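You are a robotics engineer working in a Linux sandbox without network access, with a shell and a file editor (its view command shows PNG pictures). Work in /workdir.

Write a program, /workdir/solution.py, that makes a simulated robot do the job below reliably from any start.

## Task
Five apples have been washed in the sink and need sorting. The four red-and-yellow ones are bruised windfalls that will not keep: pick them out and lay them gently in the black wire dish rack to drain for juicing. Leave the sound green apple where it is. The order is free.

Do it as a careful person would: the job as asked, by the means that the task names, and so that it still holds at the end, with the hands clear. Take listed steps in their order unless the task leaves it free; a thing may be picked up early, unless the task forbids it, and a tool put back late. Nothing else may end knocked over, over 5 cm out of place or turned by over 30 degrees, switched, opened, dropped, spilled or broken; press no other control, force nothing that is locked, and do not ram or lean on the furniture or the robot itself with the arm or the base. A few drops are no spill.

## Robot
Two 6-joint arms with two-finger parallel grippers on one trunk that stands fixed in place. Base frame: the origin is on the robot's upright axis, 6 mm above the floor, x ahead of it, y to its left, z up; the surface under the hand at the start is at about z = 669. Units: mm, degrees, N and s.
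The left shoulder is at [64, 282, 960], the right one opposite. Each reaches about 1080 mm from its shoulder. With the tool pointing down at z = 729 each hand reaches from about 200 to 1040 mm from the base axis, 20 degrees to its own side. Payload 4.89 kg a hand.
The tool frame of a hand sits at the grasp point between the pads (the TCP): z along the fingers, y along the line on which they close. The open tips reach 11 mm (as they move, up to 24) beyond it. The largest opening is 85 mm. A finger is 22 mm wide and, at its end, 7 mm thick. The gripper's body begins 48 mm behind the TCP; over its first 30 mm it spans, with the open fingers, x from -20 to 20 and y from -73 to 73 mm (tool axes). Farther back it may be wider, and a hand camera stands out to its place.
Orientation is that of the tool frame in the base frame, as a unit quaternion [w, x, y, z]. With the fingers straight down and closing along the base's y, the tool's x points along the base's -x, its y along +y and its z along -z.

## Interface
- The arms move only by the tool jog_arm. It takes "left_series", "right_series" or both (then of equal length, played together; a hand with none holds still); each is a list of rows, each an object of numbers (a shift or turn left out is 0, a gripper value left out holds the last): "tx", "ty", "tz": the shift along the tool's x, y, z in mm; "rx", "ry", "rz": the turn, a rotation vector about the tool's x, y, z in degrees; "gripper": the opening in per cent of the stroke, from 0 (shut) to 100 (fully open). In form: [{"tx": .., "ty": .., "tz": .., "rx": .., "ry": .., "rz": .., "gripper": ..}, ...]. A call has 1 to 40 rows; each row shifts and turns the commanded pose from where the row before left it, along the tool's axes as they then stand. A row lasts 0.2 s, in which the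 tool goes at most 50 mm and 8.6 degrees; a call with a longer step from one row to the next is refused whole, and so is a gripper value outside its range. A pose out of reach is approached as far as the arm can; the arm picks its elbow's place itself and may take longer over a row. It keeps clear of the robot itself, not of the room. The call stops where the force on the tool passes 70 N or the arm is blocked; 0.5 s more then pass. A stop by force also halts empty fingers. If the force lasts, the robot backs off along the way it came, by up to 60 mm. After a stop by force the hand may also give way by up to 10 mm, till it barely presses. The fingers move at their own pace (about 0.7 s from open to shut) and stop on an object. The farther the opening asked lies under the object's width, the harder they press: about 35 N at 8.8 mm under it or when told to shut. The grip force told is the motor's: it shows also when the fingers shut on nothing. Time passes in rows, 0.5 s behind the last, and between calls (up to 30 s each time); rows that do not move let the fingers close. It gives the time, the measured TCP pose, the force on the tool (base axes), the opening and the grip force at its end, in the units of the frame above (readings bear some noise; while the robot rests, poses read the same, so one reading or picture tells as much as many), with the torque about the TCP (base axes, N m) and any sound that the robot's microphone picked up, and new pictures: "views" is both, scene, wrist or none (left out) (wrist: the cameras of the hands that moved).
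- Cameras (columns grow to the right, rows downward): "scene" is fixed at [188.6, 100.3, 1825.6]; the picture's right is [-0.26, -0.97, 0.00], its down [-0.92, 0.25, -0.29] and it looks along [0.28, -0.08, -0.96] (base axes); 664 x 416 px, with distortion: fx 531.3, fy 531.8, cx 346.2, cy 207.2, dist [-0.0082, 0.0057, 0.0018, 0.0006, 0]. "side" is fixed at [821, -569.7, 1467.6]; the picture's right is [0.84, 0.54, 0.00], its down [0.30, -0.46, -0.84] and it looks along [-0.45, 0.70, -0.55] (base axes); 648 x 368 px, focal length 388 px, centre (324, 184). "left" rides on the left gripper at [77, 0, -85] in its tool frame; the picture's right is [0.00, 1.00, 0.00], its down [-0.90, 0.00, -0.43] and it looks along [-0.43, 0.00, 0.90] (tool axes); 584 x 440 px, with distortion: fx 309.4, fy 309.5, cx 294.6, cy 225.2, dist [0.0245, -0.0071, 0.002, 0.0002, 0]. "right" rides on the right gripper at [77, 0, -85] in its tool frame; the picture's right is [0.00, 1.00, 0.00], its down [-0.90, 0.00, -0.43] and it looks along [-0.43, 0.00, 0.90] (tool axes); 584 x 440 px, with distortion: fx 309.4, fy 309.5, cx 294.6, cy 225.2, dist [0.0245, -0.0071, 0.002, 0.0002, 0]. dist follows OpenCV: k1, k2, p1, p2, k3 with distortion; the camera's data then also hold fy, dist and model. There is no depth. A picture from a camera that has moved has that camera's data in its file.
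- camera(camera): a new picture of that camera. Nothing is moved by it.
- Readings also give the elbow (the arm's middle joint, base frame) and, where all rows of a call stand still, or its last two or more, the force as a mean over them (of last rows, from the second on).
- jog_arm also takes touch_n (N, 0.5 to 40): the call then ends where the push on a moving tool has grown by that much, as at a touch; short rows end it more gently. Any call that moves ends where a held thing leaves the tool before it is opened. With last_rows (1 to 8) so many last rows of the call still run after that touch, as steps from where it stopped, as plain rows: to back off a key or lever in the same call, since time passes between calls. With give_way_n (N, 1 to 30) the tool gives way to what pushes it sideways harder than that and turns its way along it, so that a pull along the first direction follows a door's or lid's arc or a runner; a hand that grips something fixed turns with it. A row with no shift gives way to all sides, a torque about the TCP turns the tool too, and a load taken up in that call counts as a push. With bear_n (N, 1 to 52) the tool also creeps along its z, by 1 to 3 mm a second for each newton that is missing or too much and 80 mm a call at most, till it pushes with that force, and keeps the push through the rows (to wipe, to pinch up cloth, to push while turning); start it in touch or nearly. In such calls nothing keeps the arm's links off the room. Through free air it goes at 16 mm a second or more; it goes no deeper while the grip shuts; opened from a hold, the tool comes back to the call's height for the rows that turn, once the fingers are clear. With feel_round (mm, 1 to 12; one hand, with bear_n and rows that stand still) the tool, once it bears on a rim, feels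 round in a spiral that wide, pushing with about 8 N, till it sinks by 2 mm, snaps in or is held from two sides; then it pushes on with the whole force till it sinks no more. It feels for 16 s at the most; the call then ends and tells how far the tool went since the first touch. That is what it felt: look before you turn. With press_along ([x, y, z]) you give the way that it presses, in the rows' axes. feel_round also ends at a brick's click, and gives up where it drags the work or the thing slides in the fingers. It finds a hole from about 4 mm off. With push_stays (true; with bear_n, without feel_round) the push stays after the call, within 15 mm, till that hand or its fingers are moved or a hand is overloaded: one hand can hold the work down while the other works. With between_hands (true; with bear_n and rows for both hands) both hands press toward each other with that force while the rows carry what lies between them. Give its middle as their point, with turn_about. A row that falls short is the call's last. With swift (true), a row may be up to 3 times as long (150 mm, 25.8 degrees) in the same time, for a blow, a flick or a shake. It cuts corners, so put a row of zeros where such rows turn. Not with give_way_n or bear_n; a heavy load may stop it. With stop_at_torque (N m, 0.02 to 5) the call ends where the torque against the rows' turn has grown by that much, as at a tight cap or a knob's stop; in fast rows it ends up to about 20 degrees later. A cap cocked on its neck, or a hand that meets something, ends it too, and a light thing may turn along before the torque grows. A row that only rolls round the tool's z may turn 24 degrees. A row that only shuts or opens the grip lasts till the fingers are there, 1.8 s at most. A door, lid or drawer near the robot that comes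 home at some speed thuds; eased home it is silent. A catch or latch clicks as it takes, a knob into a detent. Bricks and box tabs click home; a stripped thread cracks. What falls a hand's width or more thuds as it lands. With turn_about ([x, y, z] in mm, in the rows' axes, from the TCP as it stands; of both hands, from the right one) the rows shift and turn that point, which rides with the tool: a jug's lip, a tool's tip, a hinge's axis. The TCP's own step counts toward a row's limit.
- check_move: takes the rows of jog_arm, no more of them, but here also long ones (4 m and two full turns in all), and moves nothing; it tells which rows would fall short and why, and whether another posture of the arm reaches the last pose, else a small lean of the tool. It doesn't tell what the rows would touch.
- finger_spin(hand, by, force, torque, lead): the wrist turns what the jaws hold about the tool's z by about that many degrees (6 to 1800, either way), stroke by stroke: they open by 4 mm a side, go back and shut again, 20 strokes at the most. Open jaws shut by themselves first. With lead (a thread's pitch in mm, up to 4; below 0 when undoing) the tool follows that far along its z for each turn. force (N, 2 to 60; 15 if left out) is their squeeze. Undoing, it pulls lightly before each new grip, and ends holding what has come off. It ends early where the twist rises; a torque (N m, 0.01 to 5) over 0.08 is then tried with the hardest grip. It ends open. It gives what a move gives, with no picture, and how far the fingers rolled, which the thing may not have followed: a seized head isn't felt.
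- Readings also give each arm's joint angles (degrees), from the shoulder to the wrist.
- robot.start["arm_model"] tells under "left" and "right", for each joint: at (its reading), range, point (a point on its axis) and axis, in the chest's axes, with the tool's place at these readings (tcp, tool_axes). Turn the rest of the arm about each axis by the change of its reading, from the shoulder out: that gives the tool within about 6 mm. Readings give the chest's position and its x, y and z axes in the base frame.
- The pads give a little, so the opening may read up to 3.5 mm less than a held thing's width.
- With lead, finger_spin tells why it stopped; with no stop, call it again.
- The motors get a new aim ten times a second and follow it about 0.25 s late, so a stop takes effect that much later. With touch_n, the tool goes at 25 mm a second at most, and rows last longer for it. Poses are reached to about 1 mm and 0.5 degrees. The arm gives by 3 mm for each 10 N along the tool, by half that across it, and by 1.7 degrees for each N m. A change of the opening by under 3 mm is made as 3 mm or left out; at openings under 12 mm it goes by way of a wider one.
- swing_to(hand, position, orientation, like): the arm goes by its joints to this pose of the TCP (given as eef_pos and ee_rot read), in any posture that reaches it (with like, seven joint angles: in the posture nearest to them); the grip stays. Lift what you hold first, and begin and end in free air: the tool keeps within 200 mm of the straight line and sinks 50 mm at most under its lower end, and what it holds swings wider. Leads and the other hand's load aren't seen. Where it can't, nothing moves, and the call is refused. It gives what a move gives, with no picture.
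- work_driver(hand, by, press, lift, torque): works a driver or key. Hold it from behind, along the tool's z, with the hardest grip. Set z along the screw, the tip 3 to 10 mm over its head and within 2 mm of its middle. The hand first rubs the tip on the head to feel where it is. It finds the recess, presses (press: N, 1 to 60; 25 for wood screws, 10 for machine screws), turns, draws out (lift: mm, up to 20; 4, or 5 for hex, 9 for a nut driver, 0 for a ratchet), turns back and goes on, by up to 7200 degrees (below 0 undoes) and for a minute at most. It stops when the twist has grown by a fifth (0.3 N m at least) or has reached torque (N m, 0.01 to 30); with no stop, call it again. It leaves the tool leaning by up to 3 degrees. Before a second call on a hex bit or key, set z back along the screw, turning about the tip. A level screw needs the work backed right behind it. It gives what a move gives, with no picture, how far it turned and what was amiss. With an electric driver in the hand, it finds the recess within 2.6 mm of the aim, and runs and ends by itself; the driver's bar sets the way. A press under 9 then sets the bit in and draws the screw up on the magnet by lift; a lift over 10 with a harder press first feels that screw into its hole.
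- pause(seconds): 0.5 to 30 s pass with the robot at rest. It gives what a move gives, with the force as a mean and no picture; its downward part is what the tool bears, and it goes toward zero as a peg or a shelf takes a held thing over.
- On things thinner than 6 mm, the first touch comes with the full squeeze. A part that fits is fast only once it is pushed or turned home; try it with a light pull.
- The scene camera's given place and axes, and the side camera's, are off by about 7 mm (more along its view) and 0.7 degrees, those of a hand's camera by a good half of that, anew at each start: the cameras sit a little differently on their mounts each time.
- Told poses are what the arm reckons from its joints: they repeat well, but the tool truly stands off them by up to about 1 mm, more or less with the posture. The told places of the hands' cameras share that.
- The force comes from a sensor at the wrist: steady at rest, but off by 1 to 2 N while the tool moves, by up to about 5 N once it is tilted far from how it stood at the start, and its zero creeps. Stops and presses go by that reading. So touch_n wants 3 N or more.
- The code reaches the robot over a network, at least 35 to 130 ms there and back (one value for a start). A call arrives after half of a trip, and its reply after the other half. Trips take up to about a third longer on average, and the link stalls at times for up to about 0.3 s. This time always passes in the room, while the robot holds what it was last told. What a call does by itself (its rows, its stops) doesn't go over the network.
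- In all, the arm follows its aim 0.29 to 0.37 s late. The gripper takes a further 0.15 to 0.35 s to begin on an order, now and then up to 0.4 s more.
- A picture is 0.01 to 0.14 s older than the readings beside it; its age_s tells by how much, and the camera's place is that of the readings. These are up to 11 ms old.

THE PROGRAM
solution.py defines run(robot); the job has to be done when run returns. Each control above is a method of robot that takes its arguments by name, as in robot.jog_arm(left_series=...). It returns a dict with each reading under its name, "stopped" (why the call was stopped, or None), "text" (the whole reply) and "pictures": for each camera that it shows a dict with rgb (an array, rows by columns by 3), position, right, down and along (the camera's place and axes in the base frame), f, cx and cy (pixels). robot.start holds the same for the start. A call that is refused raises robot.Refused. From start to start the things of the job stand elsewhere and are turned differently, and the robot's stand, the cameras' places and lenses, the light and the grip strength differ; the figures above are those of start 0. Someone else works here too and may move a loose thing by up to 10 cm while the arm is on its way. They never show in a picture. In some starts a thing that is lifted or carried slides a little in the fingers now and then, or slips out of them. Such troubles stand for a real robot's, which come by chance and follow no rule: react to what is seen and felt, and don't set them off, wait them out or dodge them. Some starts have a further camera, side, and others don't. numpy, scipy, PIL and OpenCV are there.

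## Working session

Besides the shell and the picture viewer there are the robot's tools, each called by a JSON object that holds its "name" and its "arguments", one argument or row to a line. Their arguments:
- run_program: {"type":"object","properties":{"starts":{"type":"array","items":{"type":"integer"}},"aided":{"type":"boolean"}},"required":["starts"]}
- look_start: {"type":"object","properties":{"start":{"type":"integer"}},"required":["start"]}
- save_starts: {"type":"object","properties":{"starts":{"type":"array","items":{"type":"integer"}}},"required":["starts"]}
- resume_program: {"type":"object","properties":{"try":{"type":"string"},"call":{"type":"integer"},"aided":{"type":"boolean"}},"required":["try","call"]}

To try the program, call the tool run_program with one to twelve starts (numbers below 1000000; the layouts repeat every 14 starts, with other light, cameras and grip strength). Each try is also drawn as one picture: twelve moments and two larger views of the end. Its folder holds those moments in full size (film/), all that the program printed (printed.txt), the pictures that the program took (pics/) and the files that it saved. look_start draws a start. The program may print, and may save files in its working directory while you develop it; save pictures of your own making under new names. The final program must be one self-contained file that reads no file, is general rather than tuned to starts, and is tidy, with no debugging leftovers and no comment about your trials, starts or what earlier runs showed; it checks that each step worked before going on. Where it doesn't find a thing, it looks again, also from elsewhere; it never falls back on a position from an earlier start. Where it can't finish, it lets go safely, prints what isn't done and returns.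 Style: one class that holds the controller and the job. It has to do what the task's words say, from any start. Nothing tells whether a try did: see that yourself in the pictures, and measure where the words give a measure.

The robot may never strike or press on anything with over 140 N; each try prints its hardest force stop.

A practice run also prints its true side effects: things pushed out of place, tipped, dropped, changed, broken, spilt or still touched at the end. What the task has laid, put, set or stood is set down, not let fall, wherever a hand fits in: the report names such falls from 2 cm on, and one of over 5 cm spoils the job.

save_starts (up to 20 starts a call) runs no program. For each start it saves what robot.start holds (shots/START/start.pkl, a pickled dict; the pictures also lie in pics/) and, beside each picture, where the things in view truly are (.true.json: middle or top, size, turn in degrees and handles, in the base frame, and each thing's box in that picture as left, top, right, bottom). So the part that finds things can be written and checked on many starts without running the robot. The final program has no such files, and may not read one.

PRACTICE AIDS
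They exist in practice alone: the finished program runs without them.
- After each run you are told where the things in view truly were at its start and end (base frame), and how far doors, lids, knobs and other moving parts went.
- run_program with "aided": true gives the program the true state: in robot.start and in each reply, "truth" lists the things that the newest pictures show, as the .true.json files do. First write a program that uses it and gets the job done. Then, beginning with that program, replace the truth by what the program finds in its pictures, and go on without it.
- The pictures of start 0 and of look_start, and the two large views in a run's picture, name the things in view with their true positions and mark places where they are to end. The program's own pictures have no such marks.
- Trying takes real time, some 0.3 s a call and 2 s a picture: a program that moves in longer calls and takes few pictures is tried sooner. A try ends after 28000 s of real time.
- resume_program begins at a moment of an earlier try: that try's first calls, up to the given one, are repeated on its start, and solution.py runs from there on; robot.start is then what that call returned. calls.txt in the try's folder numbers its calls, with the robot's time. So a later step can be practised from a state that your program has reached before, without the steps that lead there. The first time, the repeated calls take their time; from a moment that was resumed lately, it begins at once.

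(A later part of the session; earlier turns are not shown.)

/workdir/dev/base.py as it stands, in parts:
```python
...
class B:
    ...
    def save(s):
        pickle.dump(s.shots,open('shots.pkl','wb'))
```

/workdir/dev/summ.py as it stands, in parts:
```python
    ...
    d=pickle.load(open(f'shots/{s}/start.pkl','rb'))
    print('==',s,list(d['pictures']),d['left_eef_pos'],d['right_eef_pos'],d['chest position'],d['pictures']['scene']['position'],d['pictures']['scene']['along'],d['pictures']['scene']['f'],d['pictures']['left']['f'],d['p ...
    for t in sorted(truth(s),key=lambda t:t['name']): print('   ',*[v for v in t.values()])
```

View /workdir/dev/m.png

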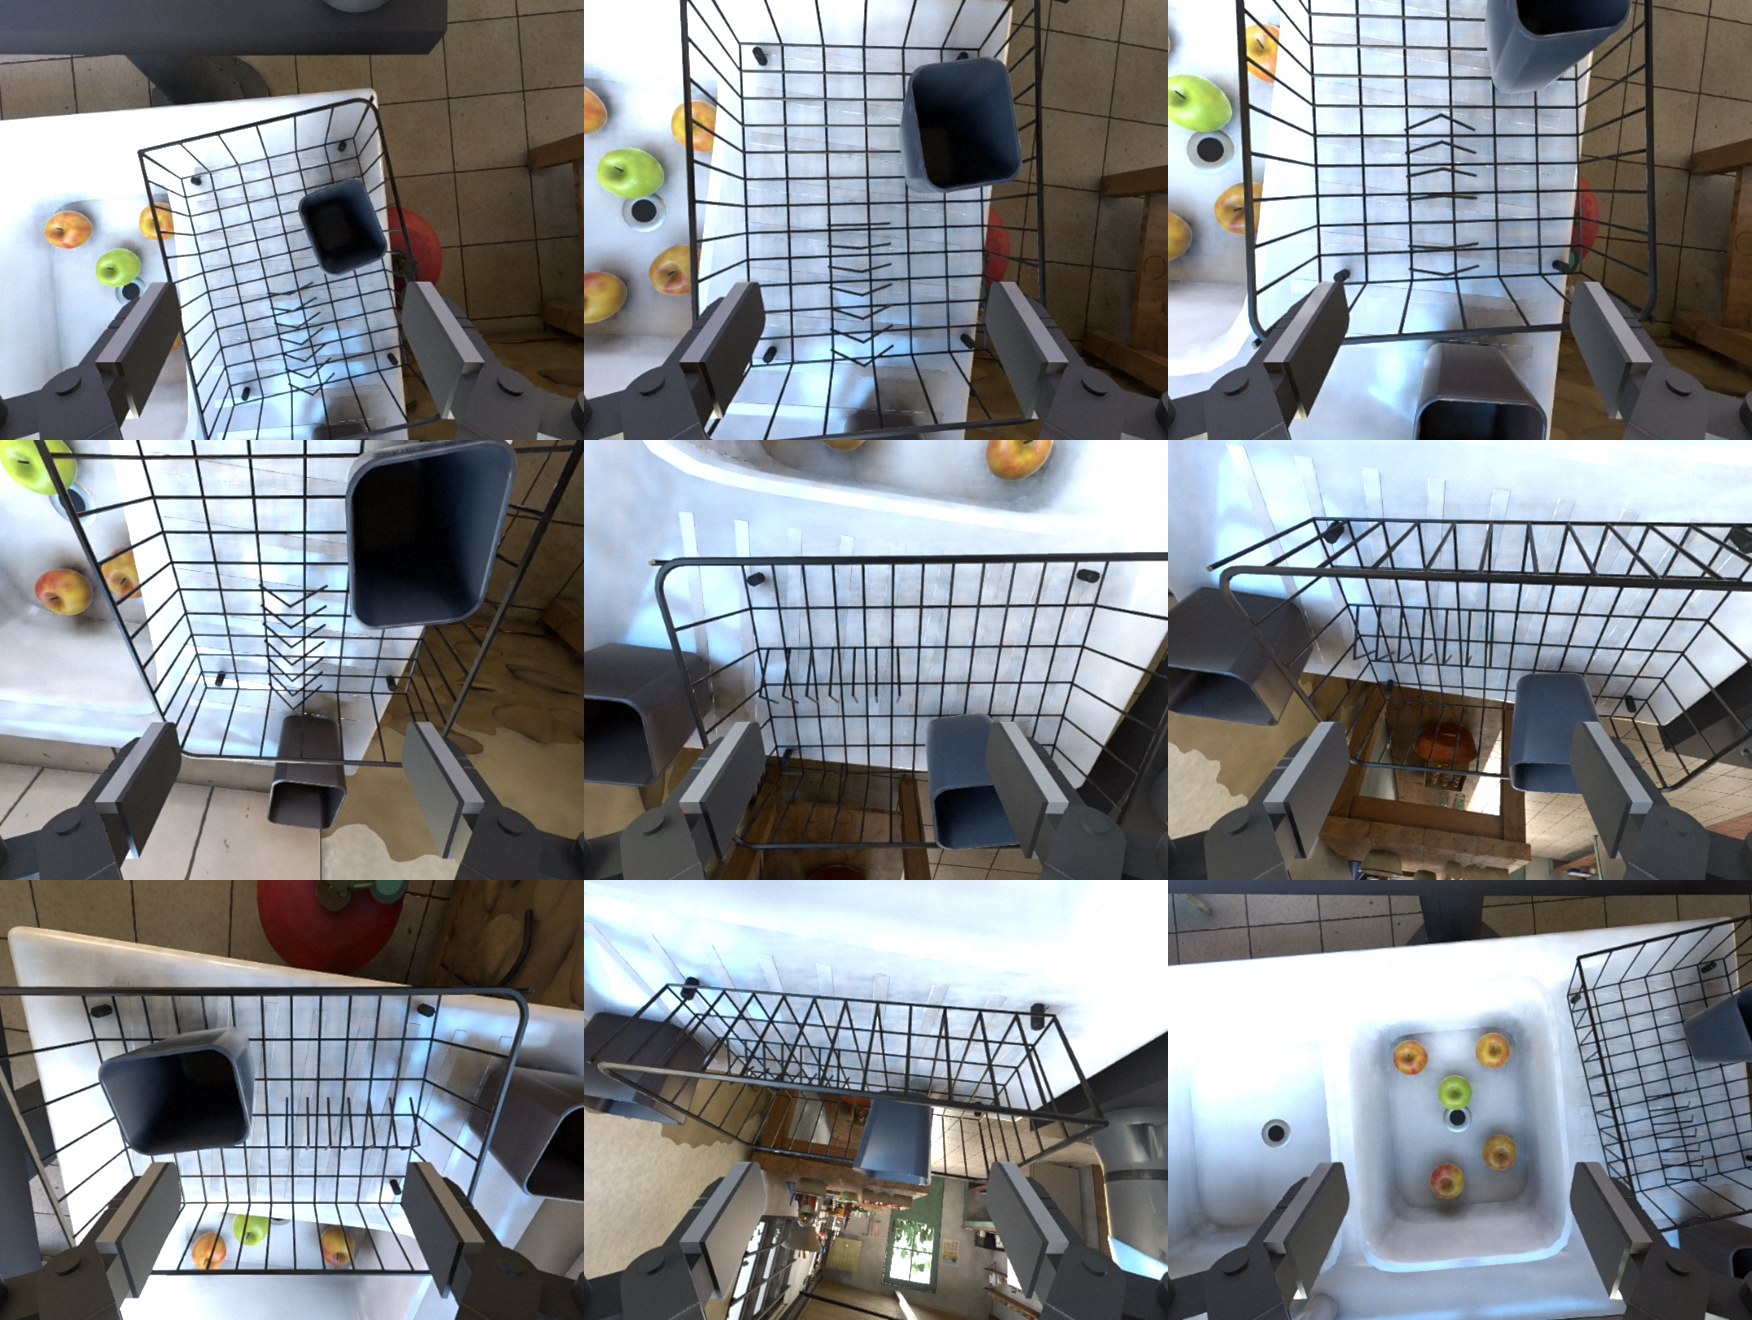

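View /workdir/dev/m2.png

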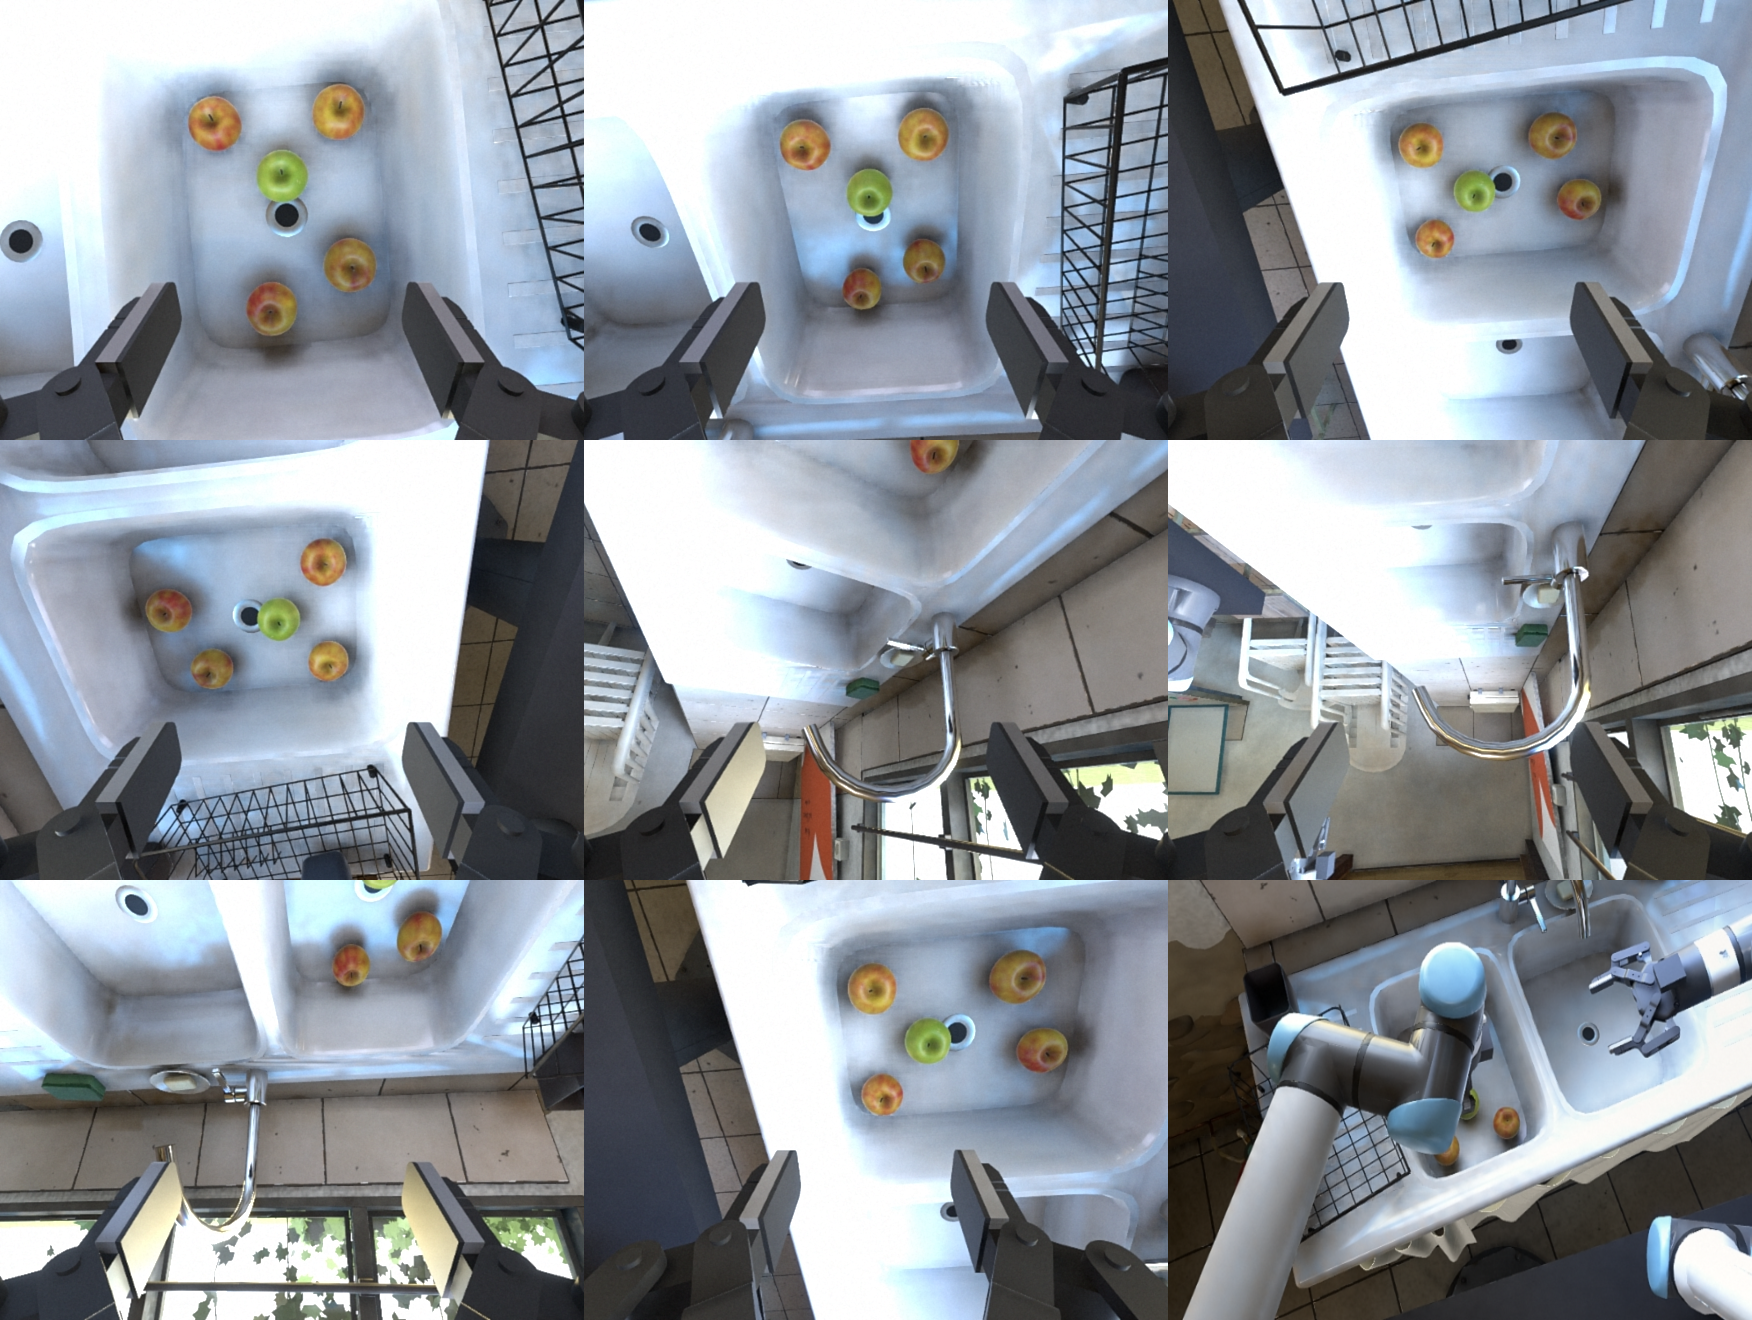

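View /workdir/dev/m3.png

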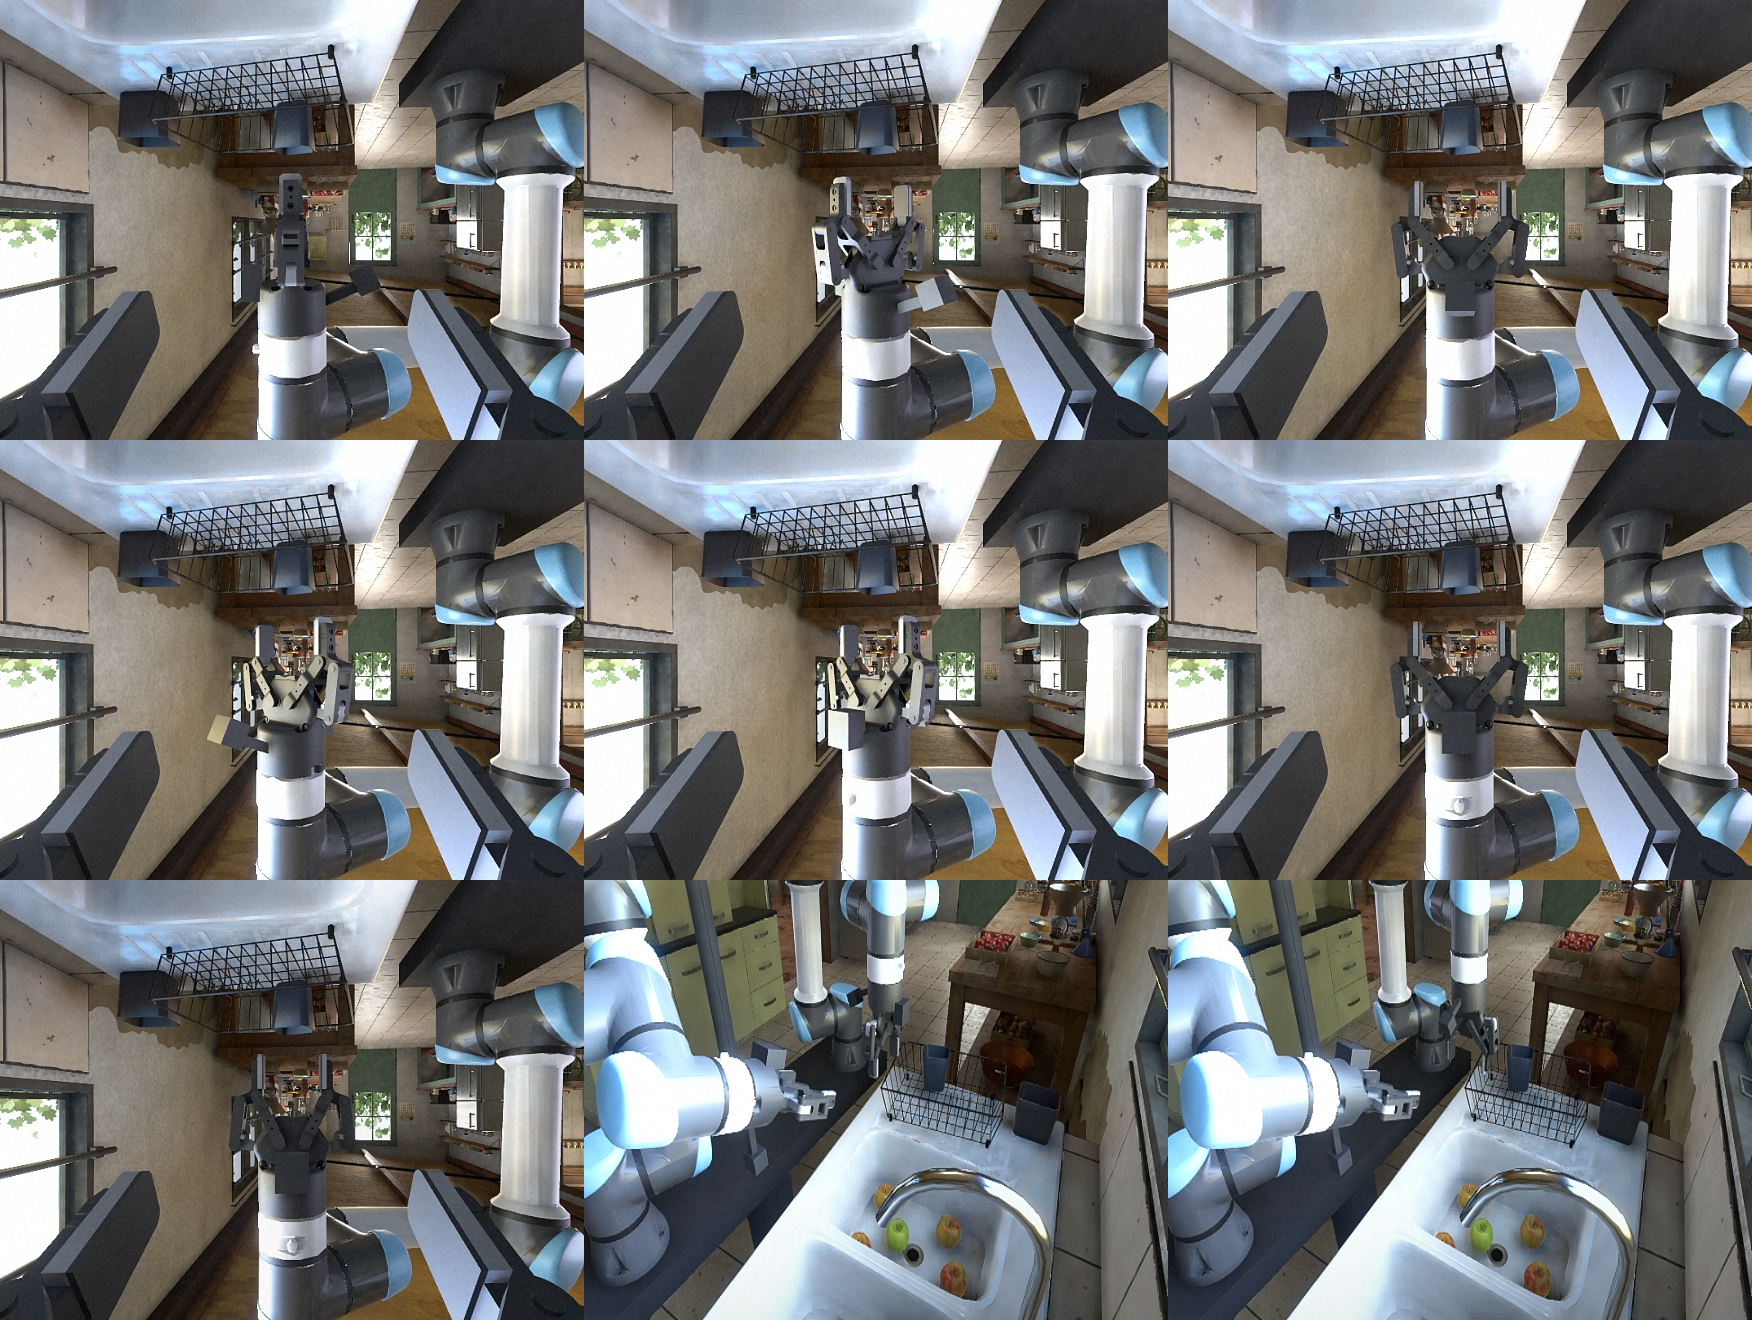

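```bash
cd /workdir; cat > dev/cam.py <<'E'
import numpy as np, cv2, pickle
from scipy.spatial.transform import Rotation as Rot
class Cam:
    def __init__(s,p,fix=None):
        s.rgb=p['rgb']; s.pos=np.array(p['position'],float)
        R=np.array([p['right'],p['down'],p['along']],float).T
        u,_,vt=np.linalg.svd(R); s.R=u@vt
        if fix is not None:
            s.pos=s.pos+s.R@fix[:3]; s.R=s.R@Rot.from_rotvec(np.radians(fix[3:])).as_matrix()
        s.K=np.array([[p['f'],0,p['cx']],[0,p.get('fy',p['f']),p['cy']],[0,0,1]])
        s.d=np.array(p.get('dist',np.zeros(5)),float)
    def proj(s,P):
        q=(np.asarray(P,float)-s.pos)@s.R
        z=np.maximum(q[...,2],1e-3);x=q[...,0]/z;y=q[...,1]/z
        r=np.minimum(x*x+y*y,2.5);k1,k2,p1,p2,k3=s.d
        g=1+r*(k1+r*(k2+r*k3))
        return np.stack([s.K[0,0]*(x*g+2*p1*x*y+p2*(r+2*x*x))+s.K[0,2],s.K[1,1]*(y*g+p1*(r+2*y*y)+2*p2*x*y)+s.K[1,2]],-1)
    def ray(s,uv):
        uv=np.asarray(uv,float)
        n=cv2.undistortPoints(uv.reshape(-1,1,2),s.K,s.d).reshape(-1,2)
        d=np.c_[n,np.ones(len(n))]@s.R.T
        return (d/np.linalg.norm(d,axis=1)[:,None]).reshape(uv.shape[:-1]+(3,))
def mont(ims,n):
    ims=list(ims)+[ims[0]*0]*(-len(ims)%n)
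    return np.vstack([np.hstack(ims[i:i+n]) for i in range(0,len(ims),n)])
def ortho(c,o,ex,ey,xr,yr,k=2,grid=20):
    xs=np.arange(xr[0],xr[1],1/k);ys=np.arange(yr[0],yr[1],1/k)
    X,Y=np.meshgrid(xs,ys)
    P=np.array(o)+X[...,None]*np.array(ex)+Y[...,None]*np.array(ey)
    uv=c.proj(P).astype(np.float32)
    im=cv2.remap(c.rgb[...,::-1].copy(),uv[...,0],uv[...,1],cv2.INTER_CUBIC)
    if grid:
        ov=im.copy()
        for x in range(int(np.ceil(xr[0]/grid))*grid,int(xr[1]),grid):
            u=int((x-xr[0])*k);cv2.line(ov,(u,0),(u,len(ys)),(0,255,0),1)
        for y in range(int(np.ceil(yr[0]/grid))*grid,int(yr[1]),grid):
            u=int((y-yr[0])*k);cv2.line(ov,(0,u),(len(xs),u),(0,255,0),1)
        im=cv2.addWeighted(im,.7,ov,.3,0)
        for x in range(int(np.ceil(xr[0]/grid))*grid,int(xr[1]),grid): cv2.putText(im,str(x),(int((x-xr[0])*k)+1,12),0,.38,(0,0,255),1)
        for y in range(int(np.ceil(yr[0]/grid))*grid,int(yr[1]),grid): cv2.putText(im,str(y),(0,int((y-yr[0])*k)-2),0,.38,(0,0,255),1)
    return im
E
cat > dev/fitrack.py <<'E'
from cam import *
from scipy.optimize import least_squares
from scipy.ndimage import map_coordinates
S=pickle.load(open('../runs/002_start0/shots.pkl','rb'))
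idx=[0,1,2,3,4,5,6,7,8,10,12]
def wires(g):
    a,b,A,B,h,A2,B2,h2,px0,pdx,pw,ph,pz,zl,py=g
    W=[]
    for t in np.linspace(-1,1,13):
        W.append([[t*a,-b,0],[t*a,b,0]])
        for s in(-1,1): W.append([[t*a,s*b,0],[t*A,s*B,h]])
    for t in np.linspace(-1,1,7):
        W.append([[-a,t*b,zl],[a,t*b,zl]])
        if abs(t)<1:
          for s in(-1,1): W.append([[s*a,t*b,0],[s*A,t*B,h]])
    for s in(-1,1):
        W.append([[-A2+20,s*B2,h2],[A2-20,s*B2,h2]]);W.append([[s*A2,-B2+20,h2],[s*A2,B2-20,h2]])
    for i in range(7):
        for s in(-1,1): W.append([[px0+pdx*i,s*pw+py,pz],[px0+pdx*i,py,ph]])
    return np.array(W,float)
g=np.array([150,103,170,123,78,170,123,78,20,20,30,30,0,0,0.])
def pose(x): return Rot.from_euler('z',x[3],degrees=True).as_matrix(),x[:3]
x=np.r_[507,329,854,13,np.zeros(6),g]
def draw(x,name):
    ims=[]
    for i in idx[:6]:
        c=Cam(S[i]['pic'],x[4:10]);R,t=pose(x)
        im=cv2.resize(c.rgb[...,::-1],None,fx=1.5,fy=1.5,interpolation=cv2.INTER_CUBIC)
        for w in wires(x[10:]):
            P=np.linspace(w[0],w[1],12)@R.T+t
            cv2.polylines(im,[(((c.proj(P)+.5)*1.5-.5)*16).astype(np.int32)],False,(0,0,255),1,cv2.LINE_AA,4)
        ims.append(im)
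    cv2.imwrite(name,mont(ims,2))
if __name__=='__main__': draw(x,'m.png')
E
cd dev; python3 fitrack.py
```

```text
(no output)
```

View /workdir/dev/m.png

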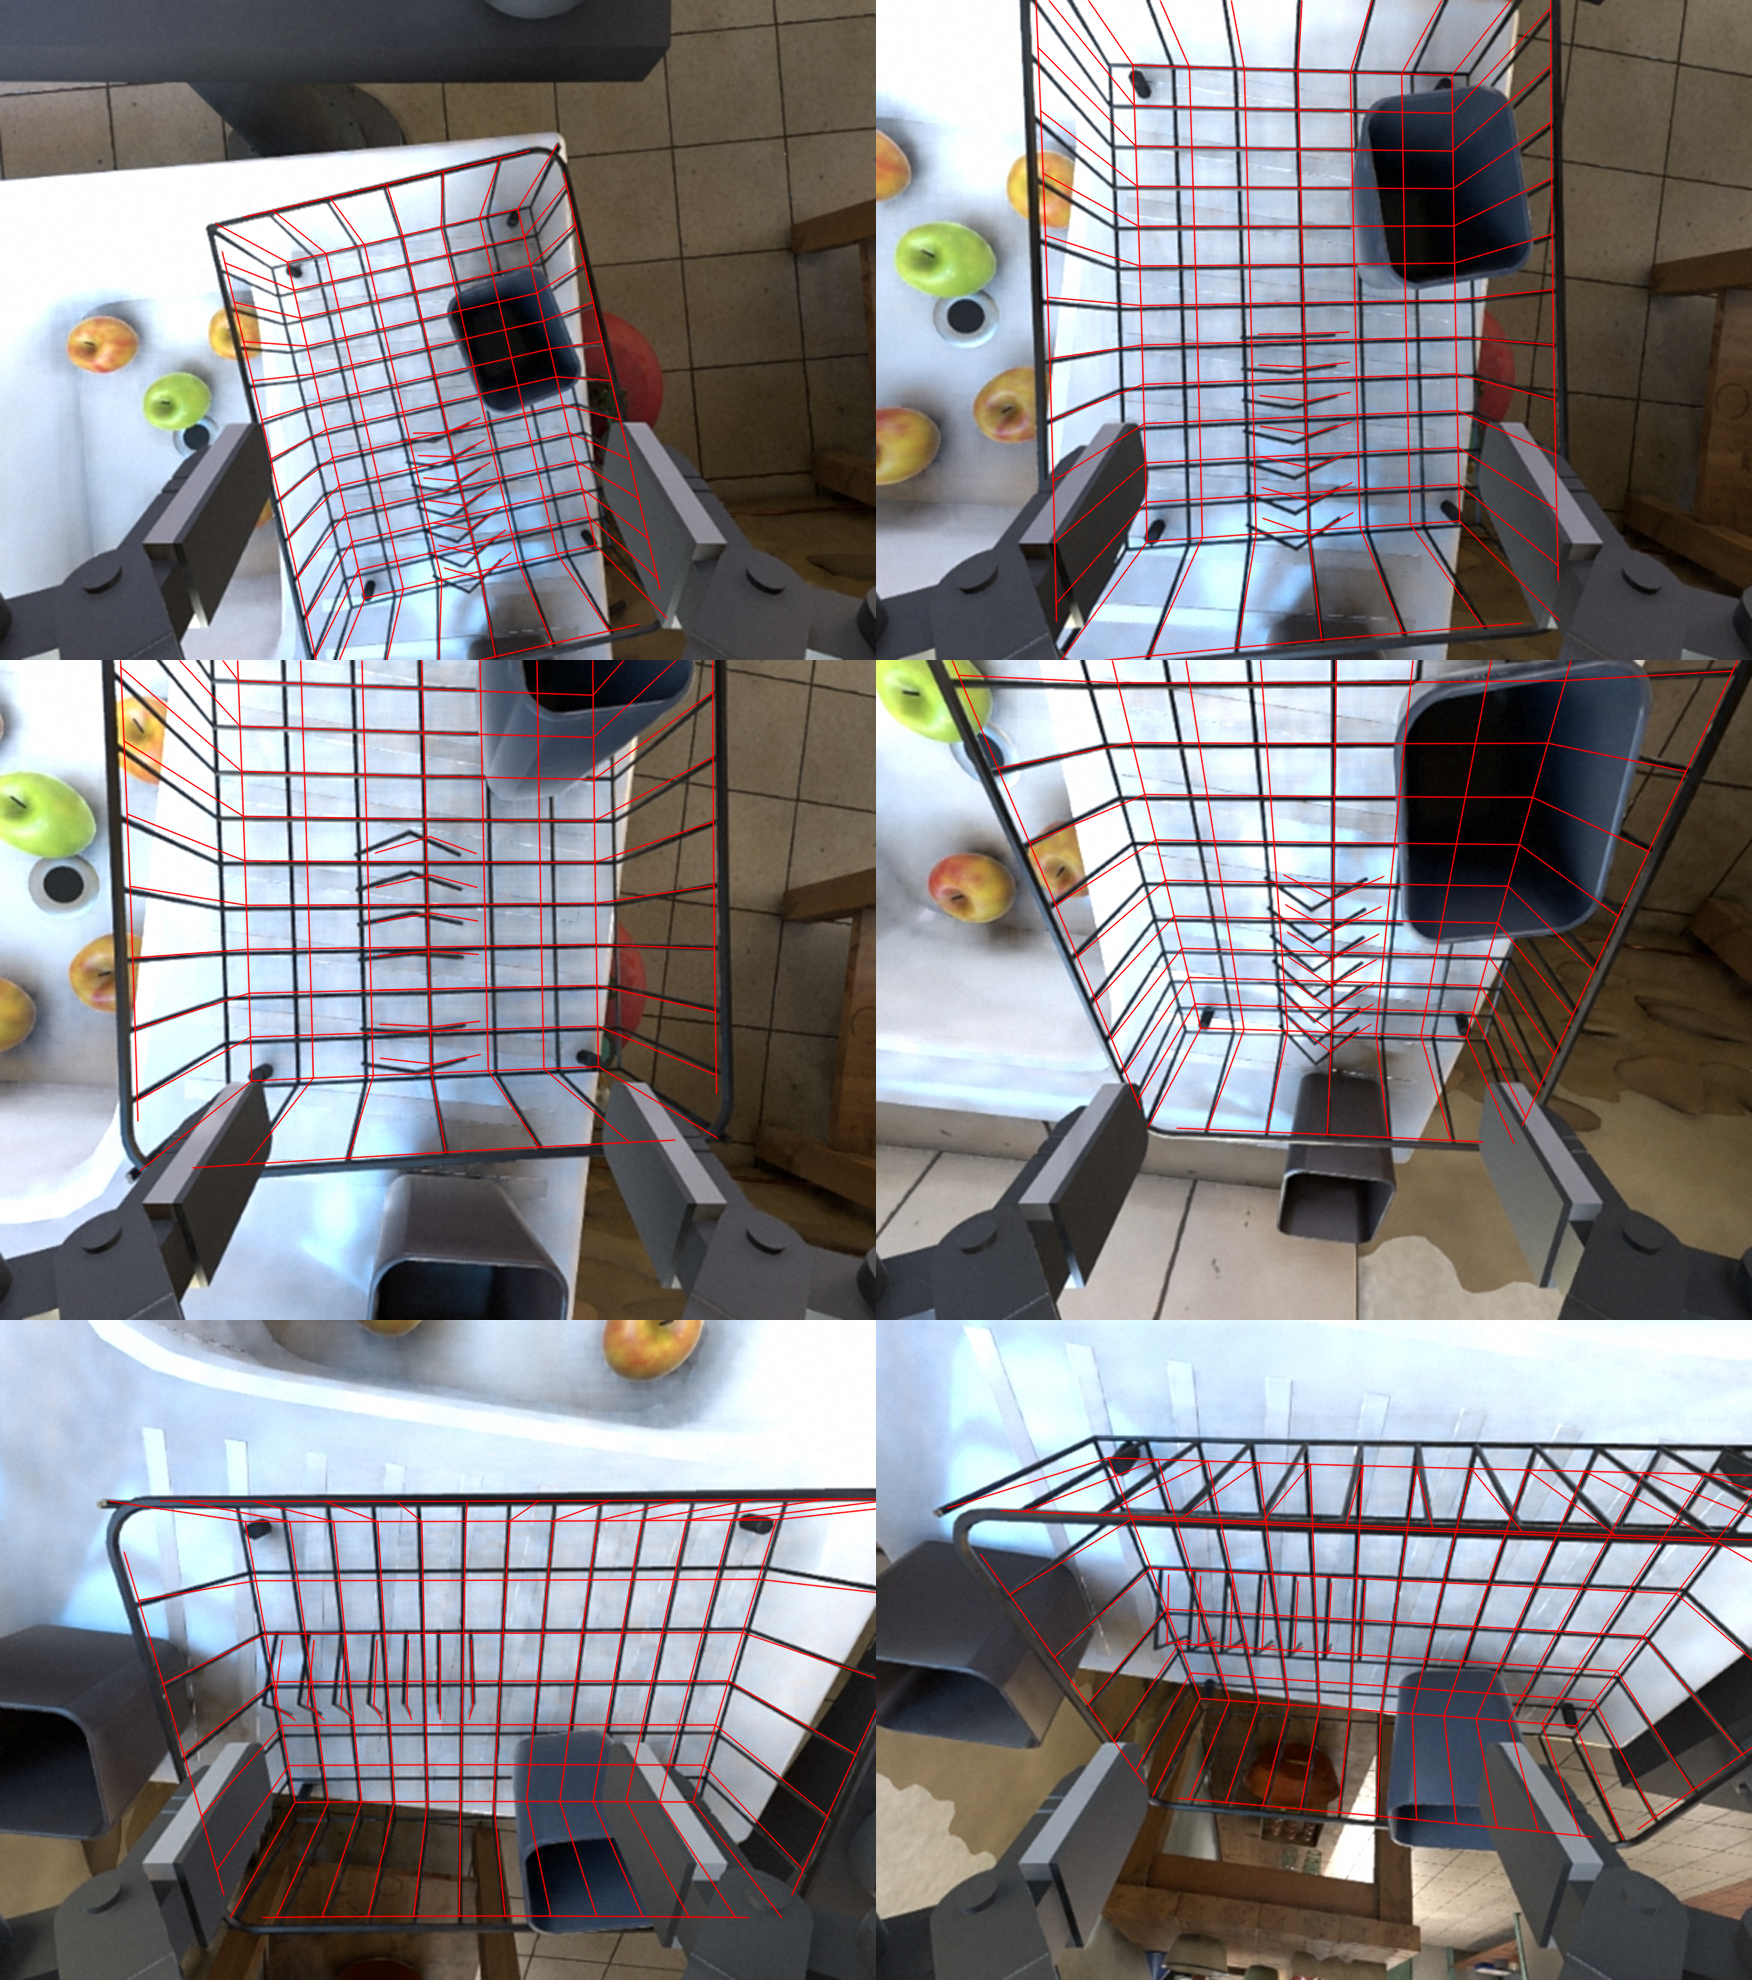

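```bash
cd /workdir/dev; cat > fit2.py <<'E'
from fitrack import *
x[10:]=[153,116,173,125,78,173,125,78,21,20,30,36,0,0,-7]
x[7:10]=0
ridge=[]
for i in idx:
    g=np.log(cv2.GaussianBlur(S[i]['pic']['rgb'].mean(2).astype(np.float32),(0,0),1.0)+12)
    r=cv2.morphologyEx(g,cv2.MORPH_BLACKHAT,cv2.getStructuringElement(2,(15,15)))
    ridge.append(cv2.GaussianBlur(r,(0,0),1.2))
ts=np.linspace(.08,.92,14)
def pts(x):
    W=wires(x[10:]);R,t=pose(x);W=W@R.T+t
    P=W[:,:1]+ts[None,:,None]*(W[:,1:]-W[:,:1])
    D=np.repeat(W[:,1:]-W[:,:1],len(ts),1)
    return P.reshape(-1,3),D.reshape(-1,3)
for rad in [9,7,6,5,4,3,3]:
    P,D=pts(x);M=[]
    for k,i in enumerate(idx):
        c=Cam(S[i]['pic'],x[4:10]);u=c.proj(P);d=c.proj(P+D*.01)-u
        n=d[:,::-1]*[1,-1];n/=np.linalg.norm(n,axis=1)[:,None]+1e-9
        o=np.arange(-rad,rad+.01,.1);q=u[:,None]+o[None,:,None]*n[:,None]
        v=map_coordinates(ridge[k],[q[...,1],q[...,0]],order=3)
        j=v.argmax(1);ok=(j>0)&(j<len(o)-1)&(v.max(1)>.3)
        M.append((i,ok,(u+o[j][:,None]*n)[ok],n[ok]))
    def res(x):
        P,_=pts(x)
        return np.concatenate([((Cam(S[i]['pic'],x[4:10]).proj(P[ok])-t)*n).sum(1) for i,ok,t,n in M])
    r=least_squares(res,x,loss='cauchy',f_scale=rad/6);x=r.x
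    print(np.round(x,2),np.median(abs(r.fun)))
np.save('fix0.npy',x[4:10])
draw(x,'m.png')
E
python3 fit2.py | tail -6
cat > sinkview.py <<'E'
from cam import *
S=pickle.load(open('../runs/002_start0/shots.pkl','rb'))
fix=np.load('fix0.npy')
C=[Cam(s['pic'],fix) for s in S]
a=np.radians(5);ex=np.array([np.cos(a),np.sin(a),0]);ey=np.array([-ex[1],ex[0],0])
def tri(obs):
    A=0;b=0
    for i,uv in obs:
        d=C[i].ray(np.array(uv,float));M=np.eye(3)-np.outer(d,d);A=A+M;b=b+M@C[i].pos
    return np.linalg.solve(A,b)
if __name__=='__main__':
  for name,p0 in [('drainL',[560,20,669]),('drainR',[590,-340,669])]:
    obs=[]
    for i in range(16):
        u=C[i].proj(p0)
        g=C[i].rgb.mean(2);n,l,st,ce=cv2.connectedComponentsWithStats((g<70).astype(np.uint8))
        for k in range(1,n):
            if np.linalg.norm(ce[k]-u)<25 and 80<st[k,4]<900 and st[k,4]>.68*st[k,2]*st[k,3]: obs.append((i,ce[k]))
    p=tri(obs);print(name,p,[(i,np.round(C[i].proj(p)-u,1)) for i,u in obs])
    if name=='drainL':o=p
  ims=[ortho(C[i],[o[0],o[1],z],ey,ex,(-280,280),(-340,340),1.3) for i,z in[(8,834),(9,834),(11,834),(12,834),(9,669),(10,669)]]
  cv2.imwrite('m2.png',mont(ims,3))
E
python3 sinkview.py
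```

```text
 -9.4000e+00] 0.2678073377295951
[ 5.0675e+02  3.2928e+02  8.5566e+02  1.3330e+01  1.5300e+00 -7.3000e-01
  2.0300e+00  2.4000e-01 -1.4000e-01  2.0000e-02  1.5020e+02  1.1506e+02
  1.5821e+02  1.1944e+02  3.3040e+01  1.6981e+02  1.2490e+02  7.8220e+01
  1.9780e+01  2.0110e+01 -1.1415e+02  3.9760e+01  1.9576e+02 -1.7200e+00
 -9.4400e+00] 0.26633746557559
drainL [572.997418    19.68012608 669.56233073] [(0, array([-0.1, -0.1])), (1, array([0. , 0.3])), (2, array([0.1, 0.2])), (8, array([0.1, 0.2])), (9, array([-0.1,  0.1])), (11, array([0.1, 0.2])), (12, array([0.7, 0.1]))]
drainR [ 605.93091116 -351.56502528  669.71199071] [(8, array([-0.1, -0. ])), (9, array([-0.2, -0.2])), (10, array([-0. ,  0.1])), (11, array([ 0.1, -0.2]))]
```

View /workdir/dev/m2.png

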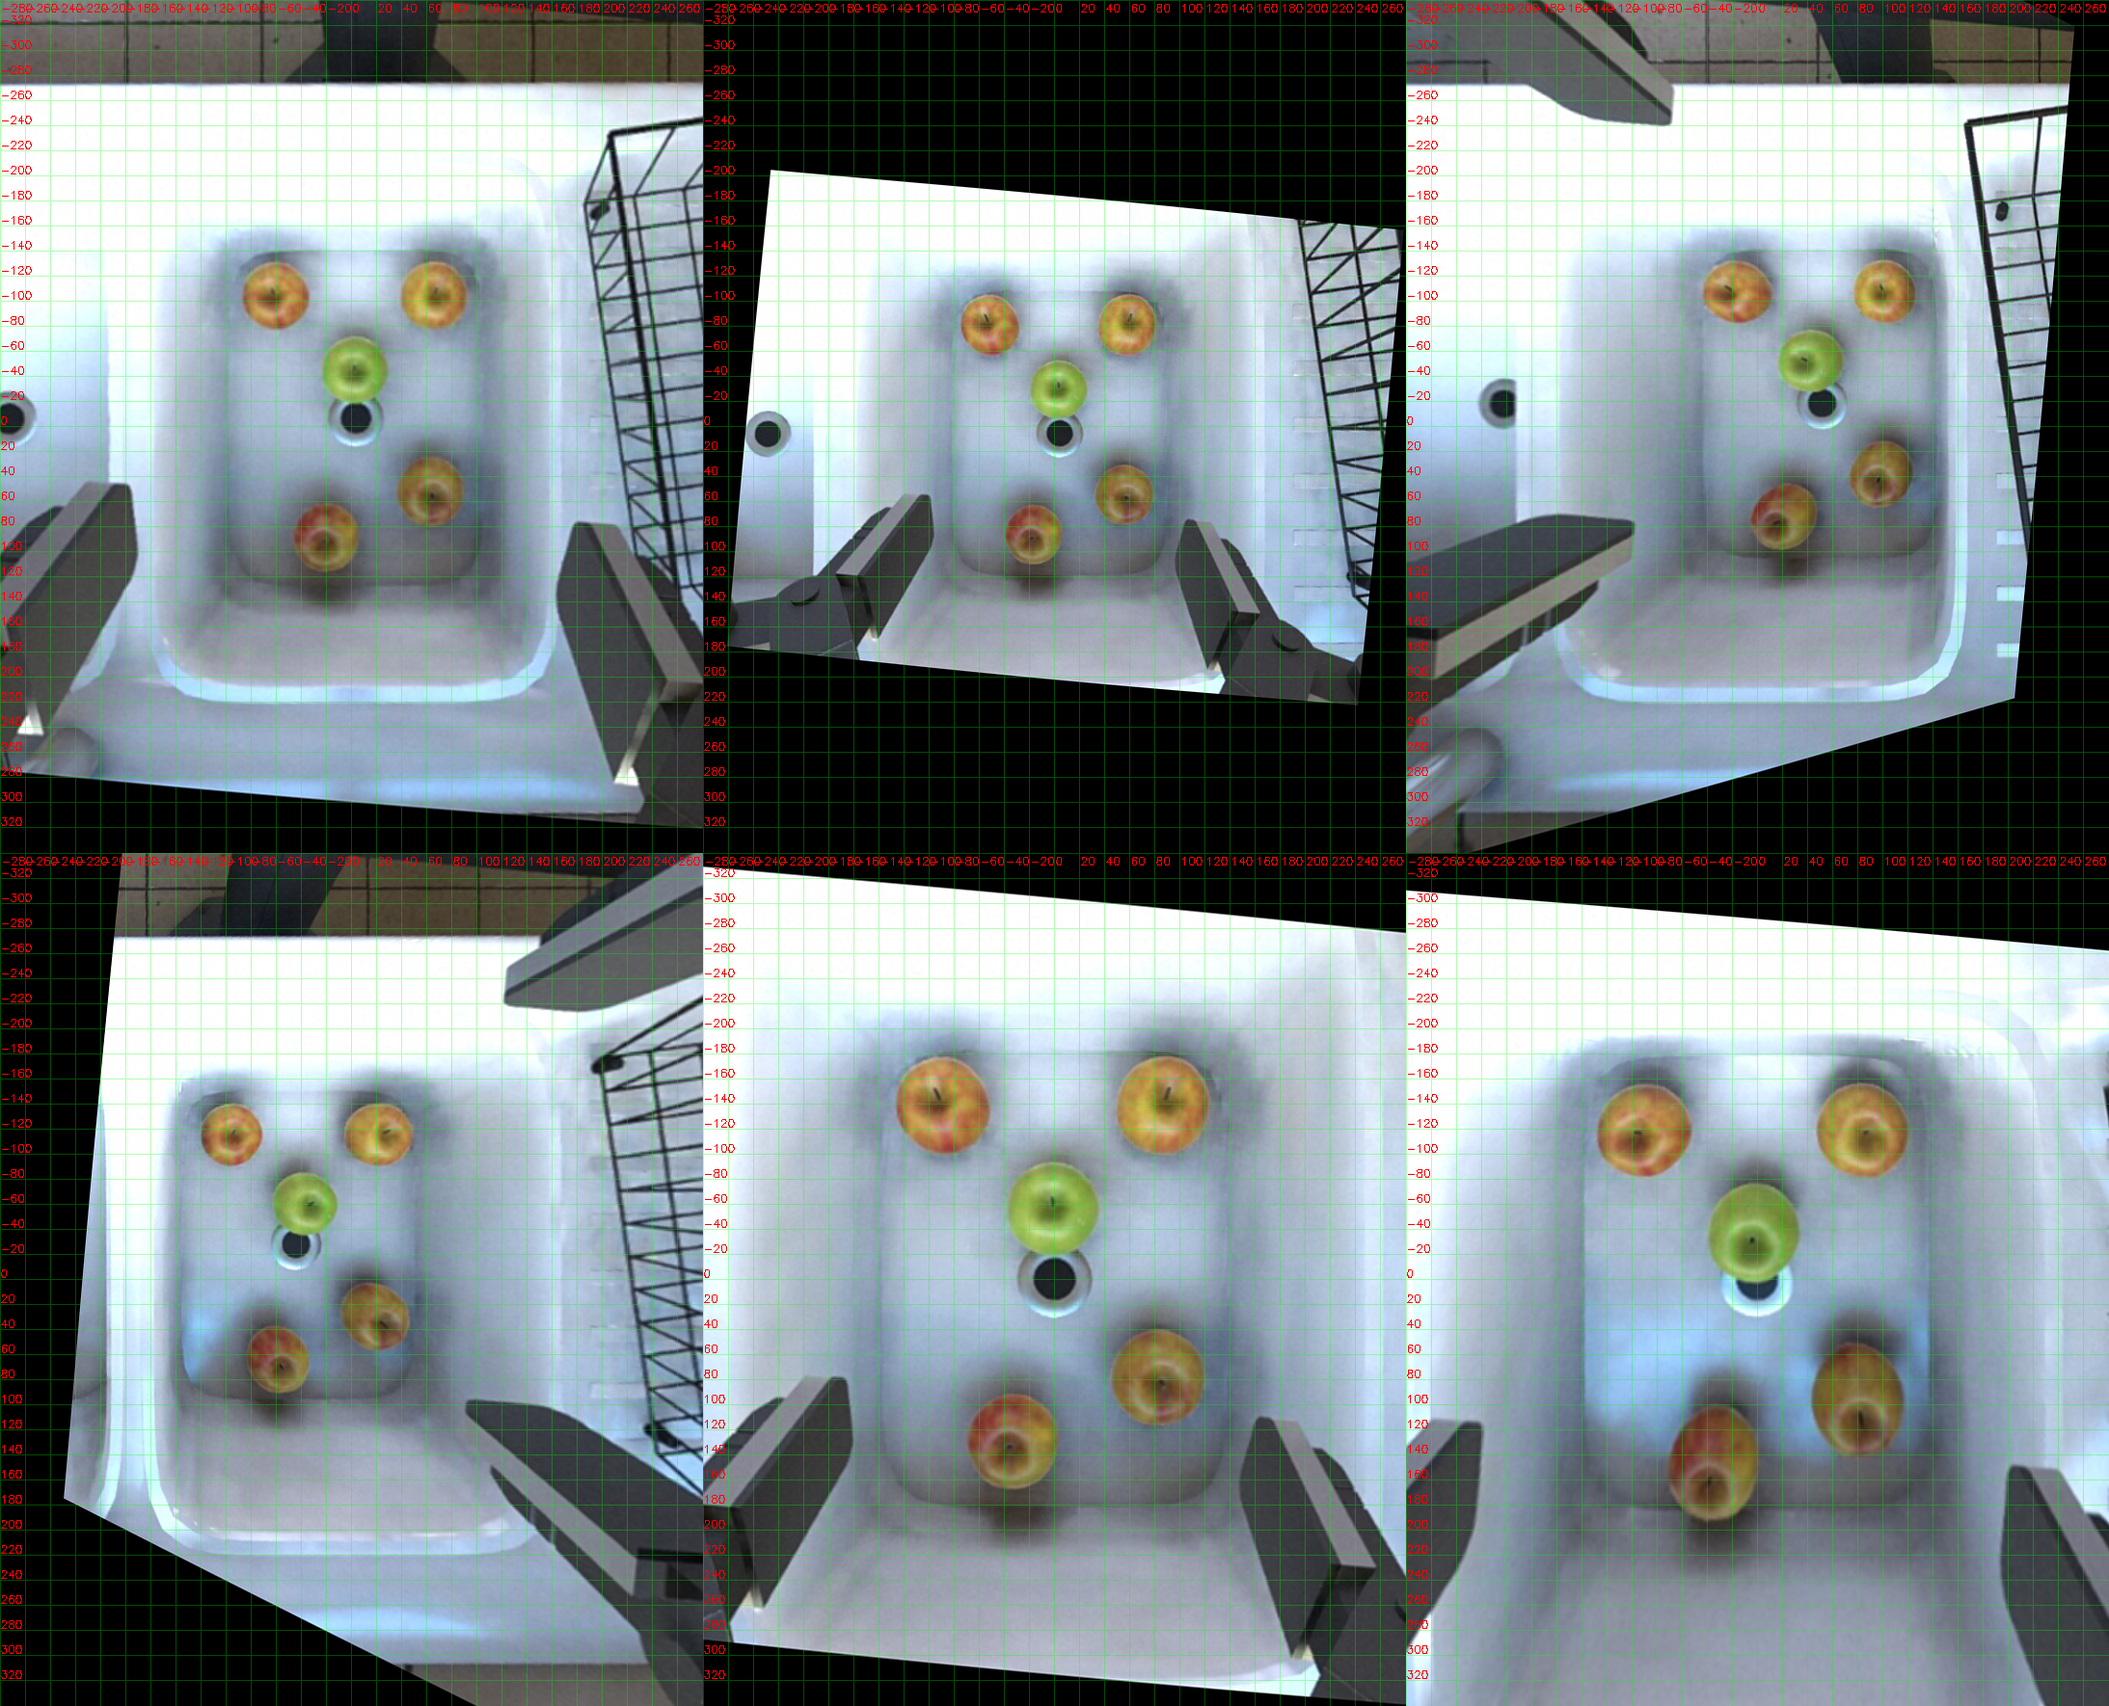

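```bash
cd /workdir/dev; cat > handview.py <<'E'
from sinkview import *
ims=[]
for i in (16,20,28):
    c=Cam(S[i]['pic']);p=S[i]['st']['left_eef_pos']
    im=ortho(c,p,[-1,0,0],[0,0,1],(-120,120),(-40,280),2.6)
    ims.append((255*(im/255.)**.6).astype(np.uint8))
cv2.imwrite('m.png',mont(ims,3))
d=np.array([-108,-32,0.]);d/=np.linalg.norm(d)
o=np.array([573,19.7,834])
ims=[ortho(C[i],[854,-181,834],d,[0,0,-1],(-100,300),(-400,20),1.5) for i in (13,14)]
ims+=[ortho(C[i],o,ey,ex,(200,600),(a,a+420),1.5) for i,a in ((0,-320),(2,-60),(6,-320))]
c=Cam(S[-1]['pic']);p=np.array(S[-1]['st']['left_eef_pos']);a=-np.radians(29.1)
ims+=[ortho(c,p+[0,0,242],[-np.sin(a),np.cos(a),0],[np.cos(a),np.sin(a),0],(-120,280),(-320,100),1.5)]
cv2.imwrite('m2.png',mont(ims,3))
E
python3 handview.py
```

```text
(no output)
```

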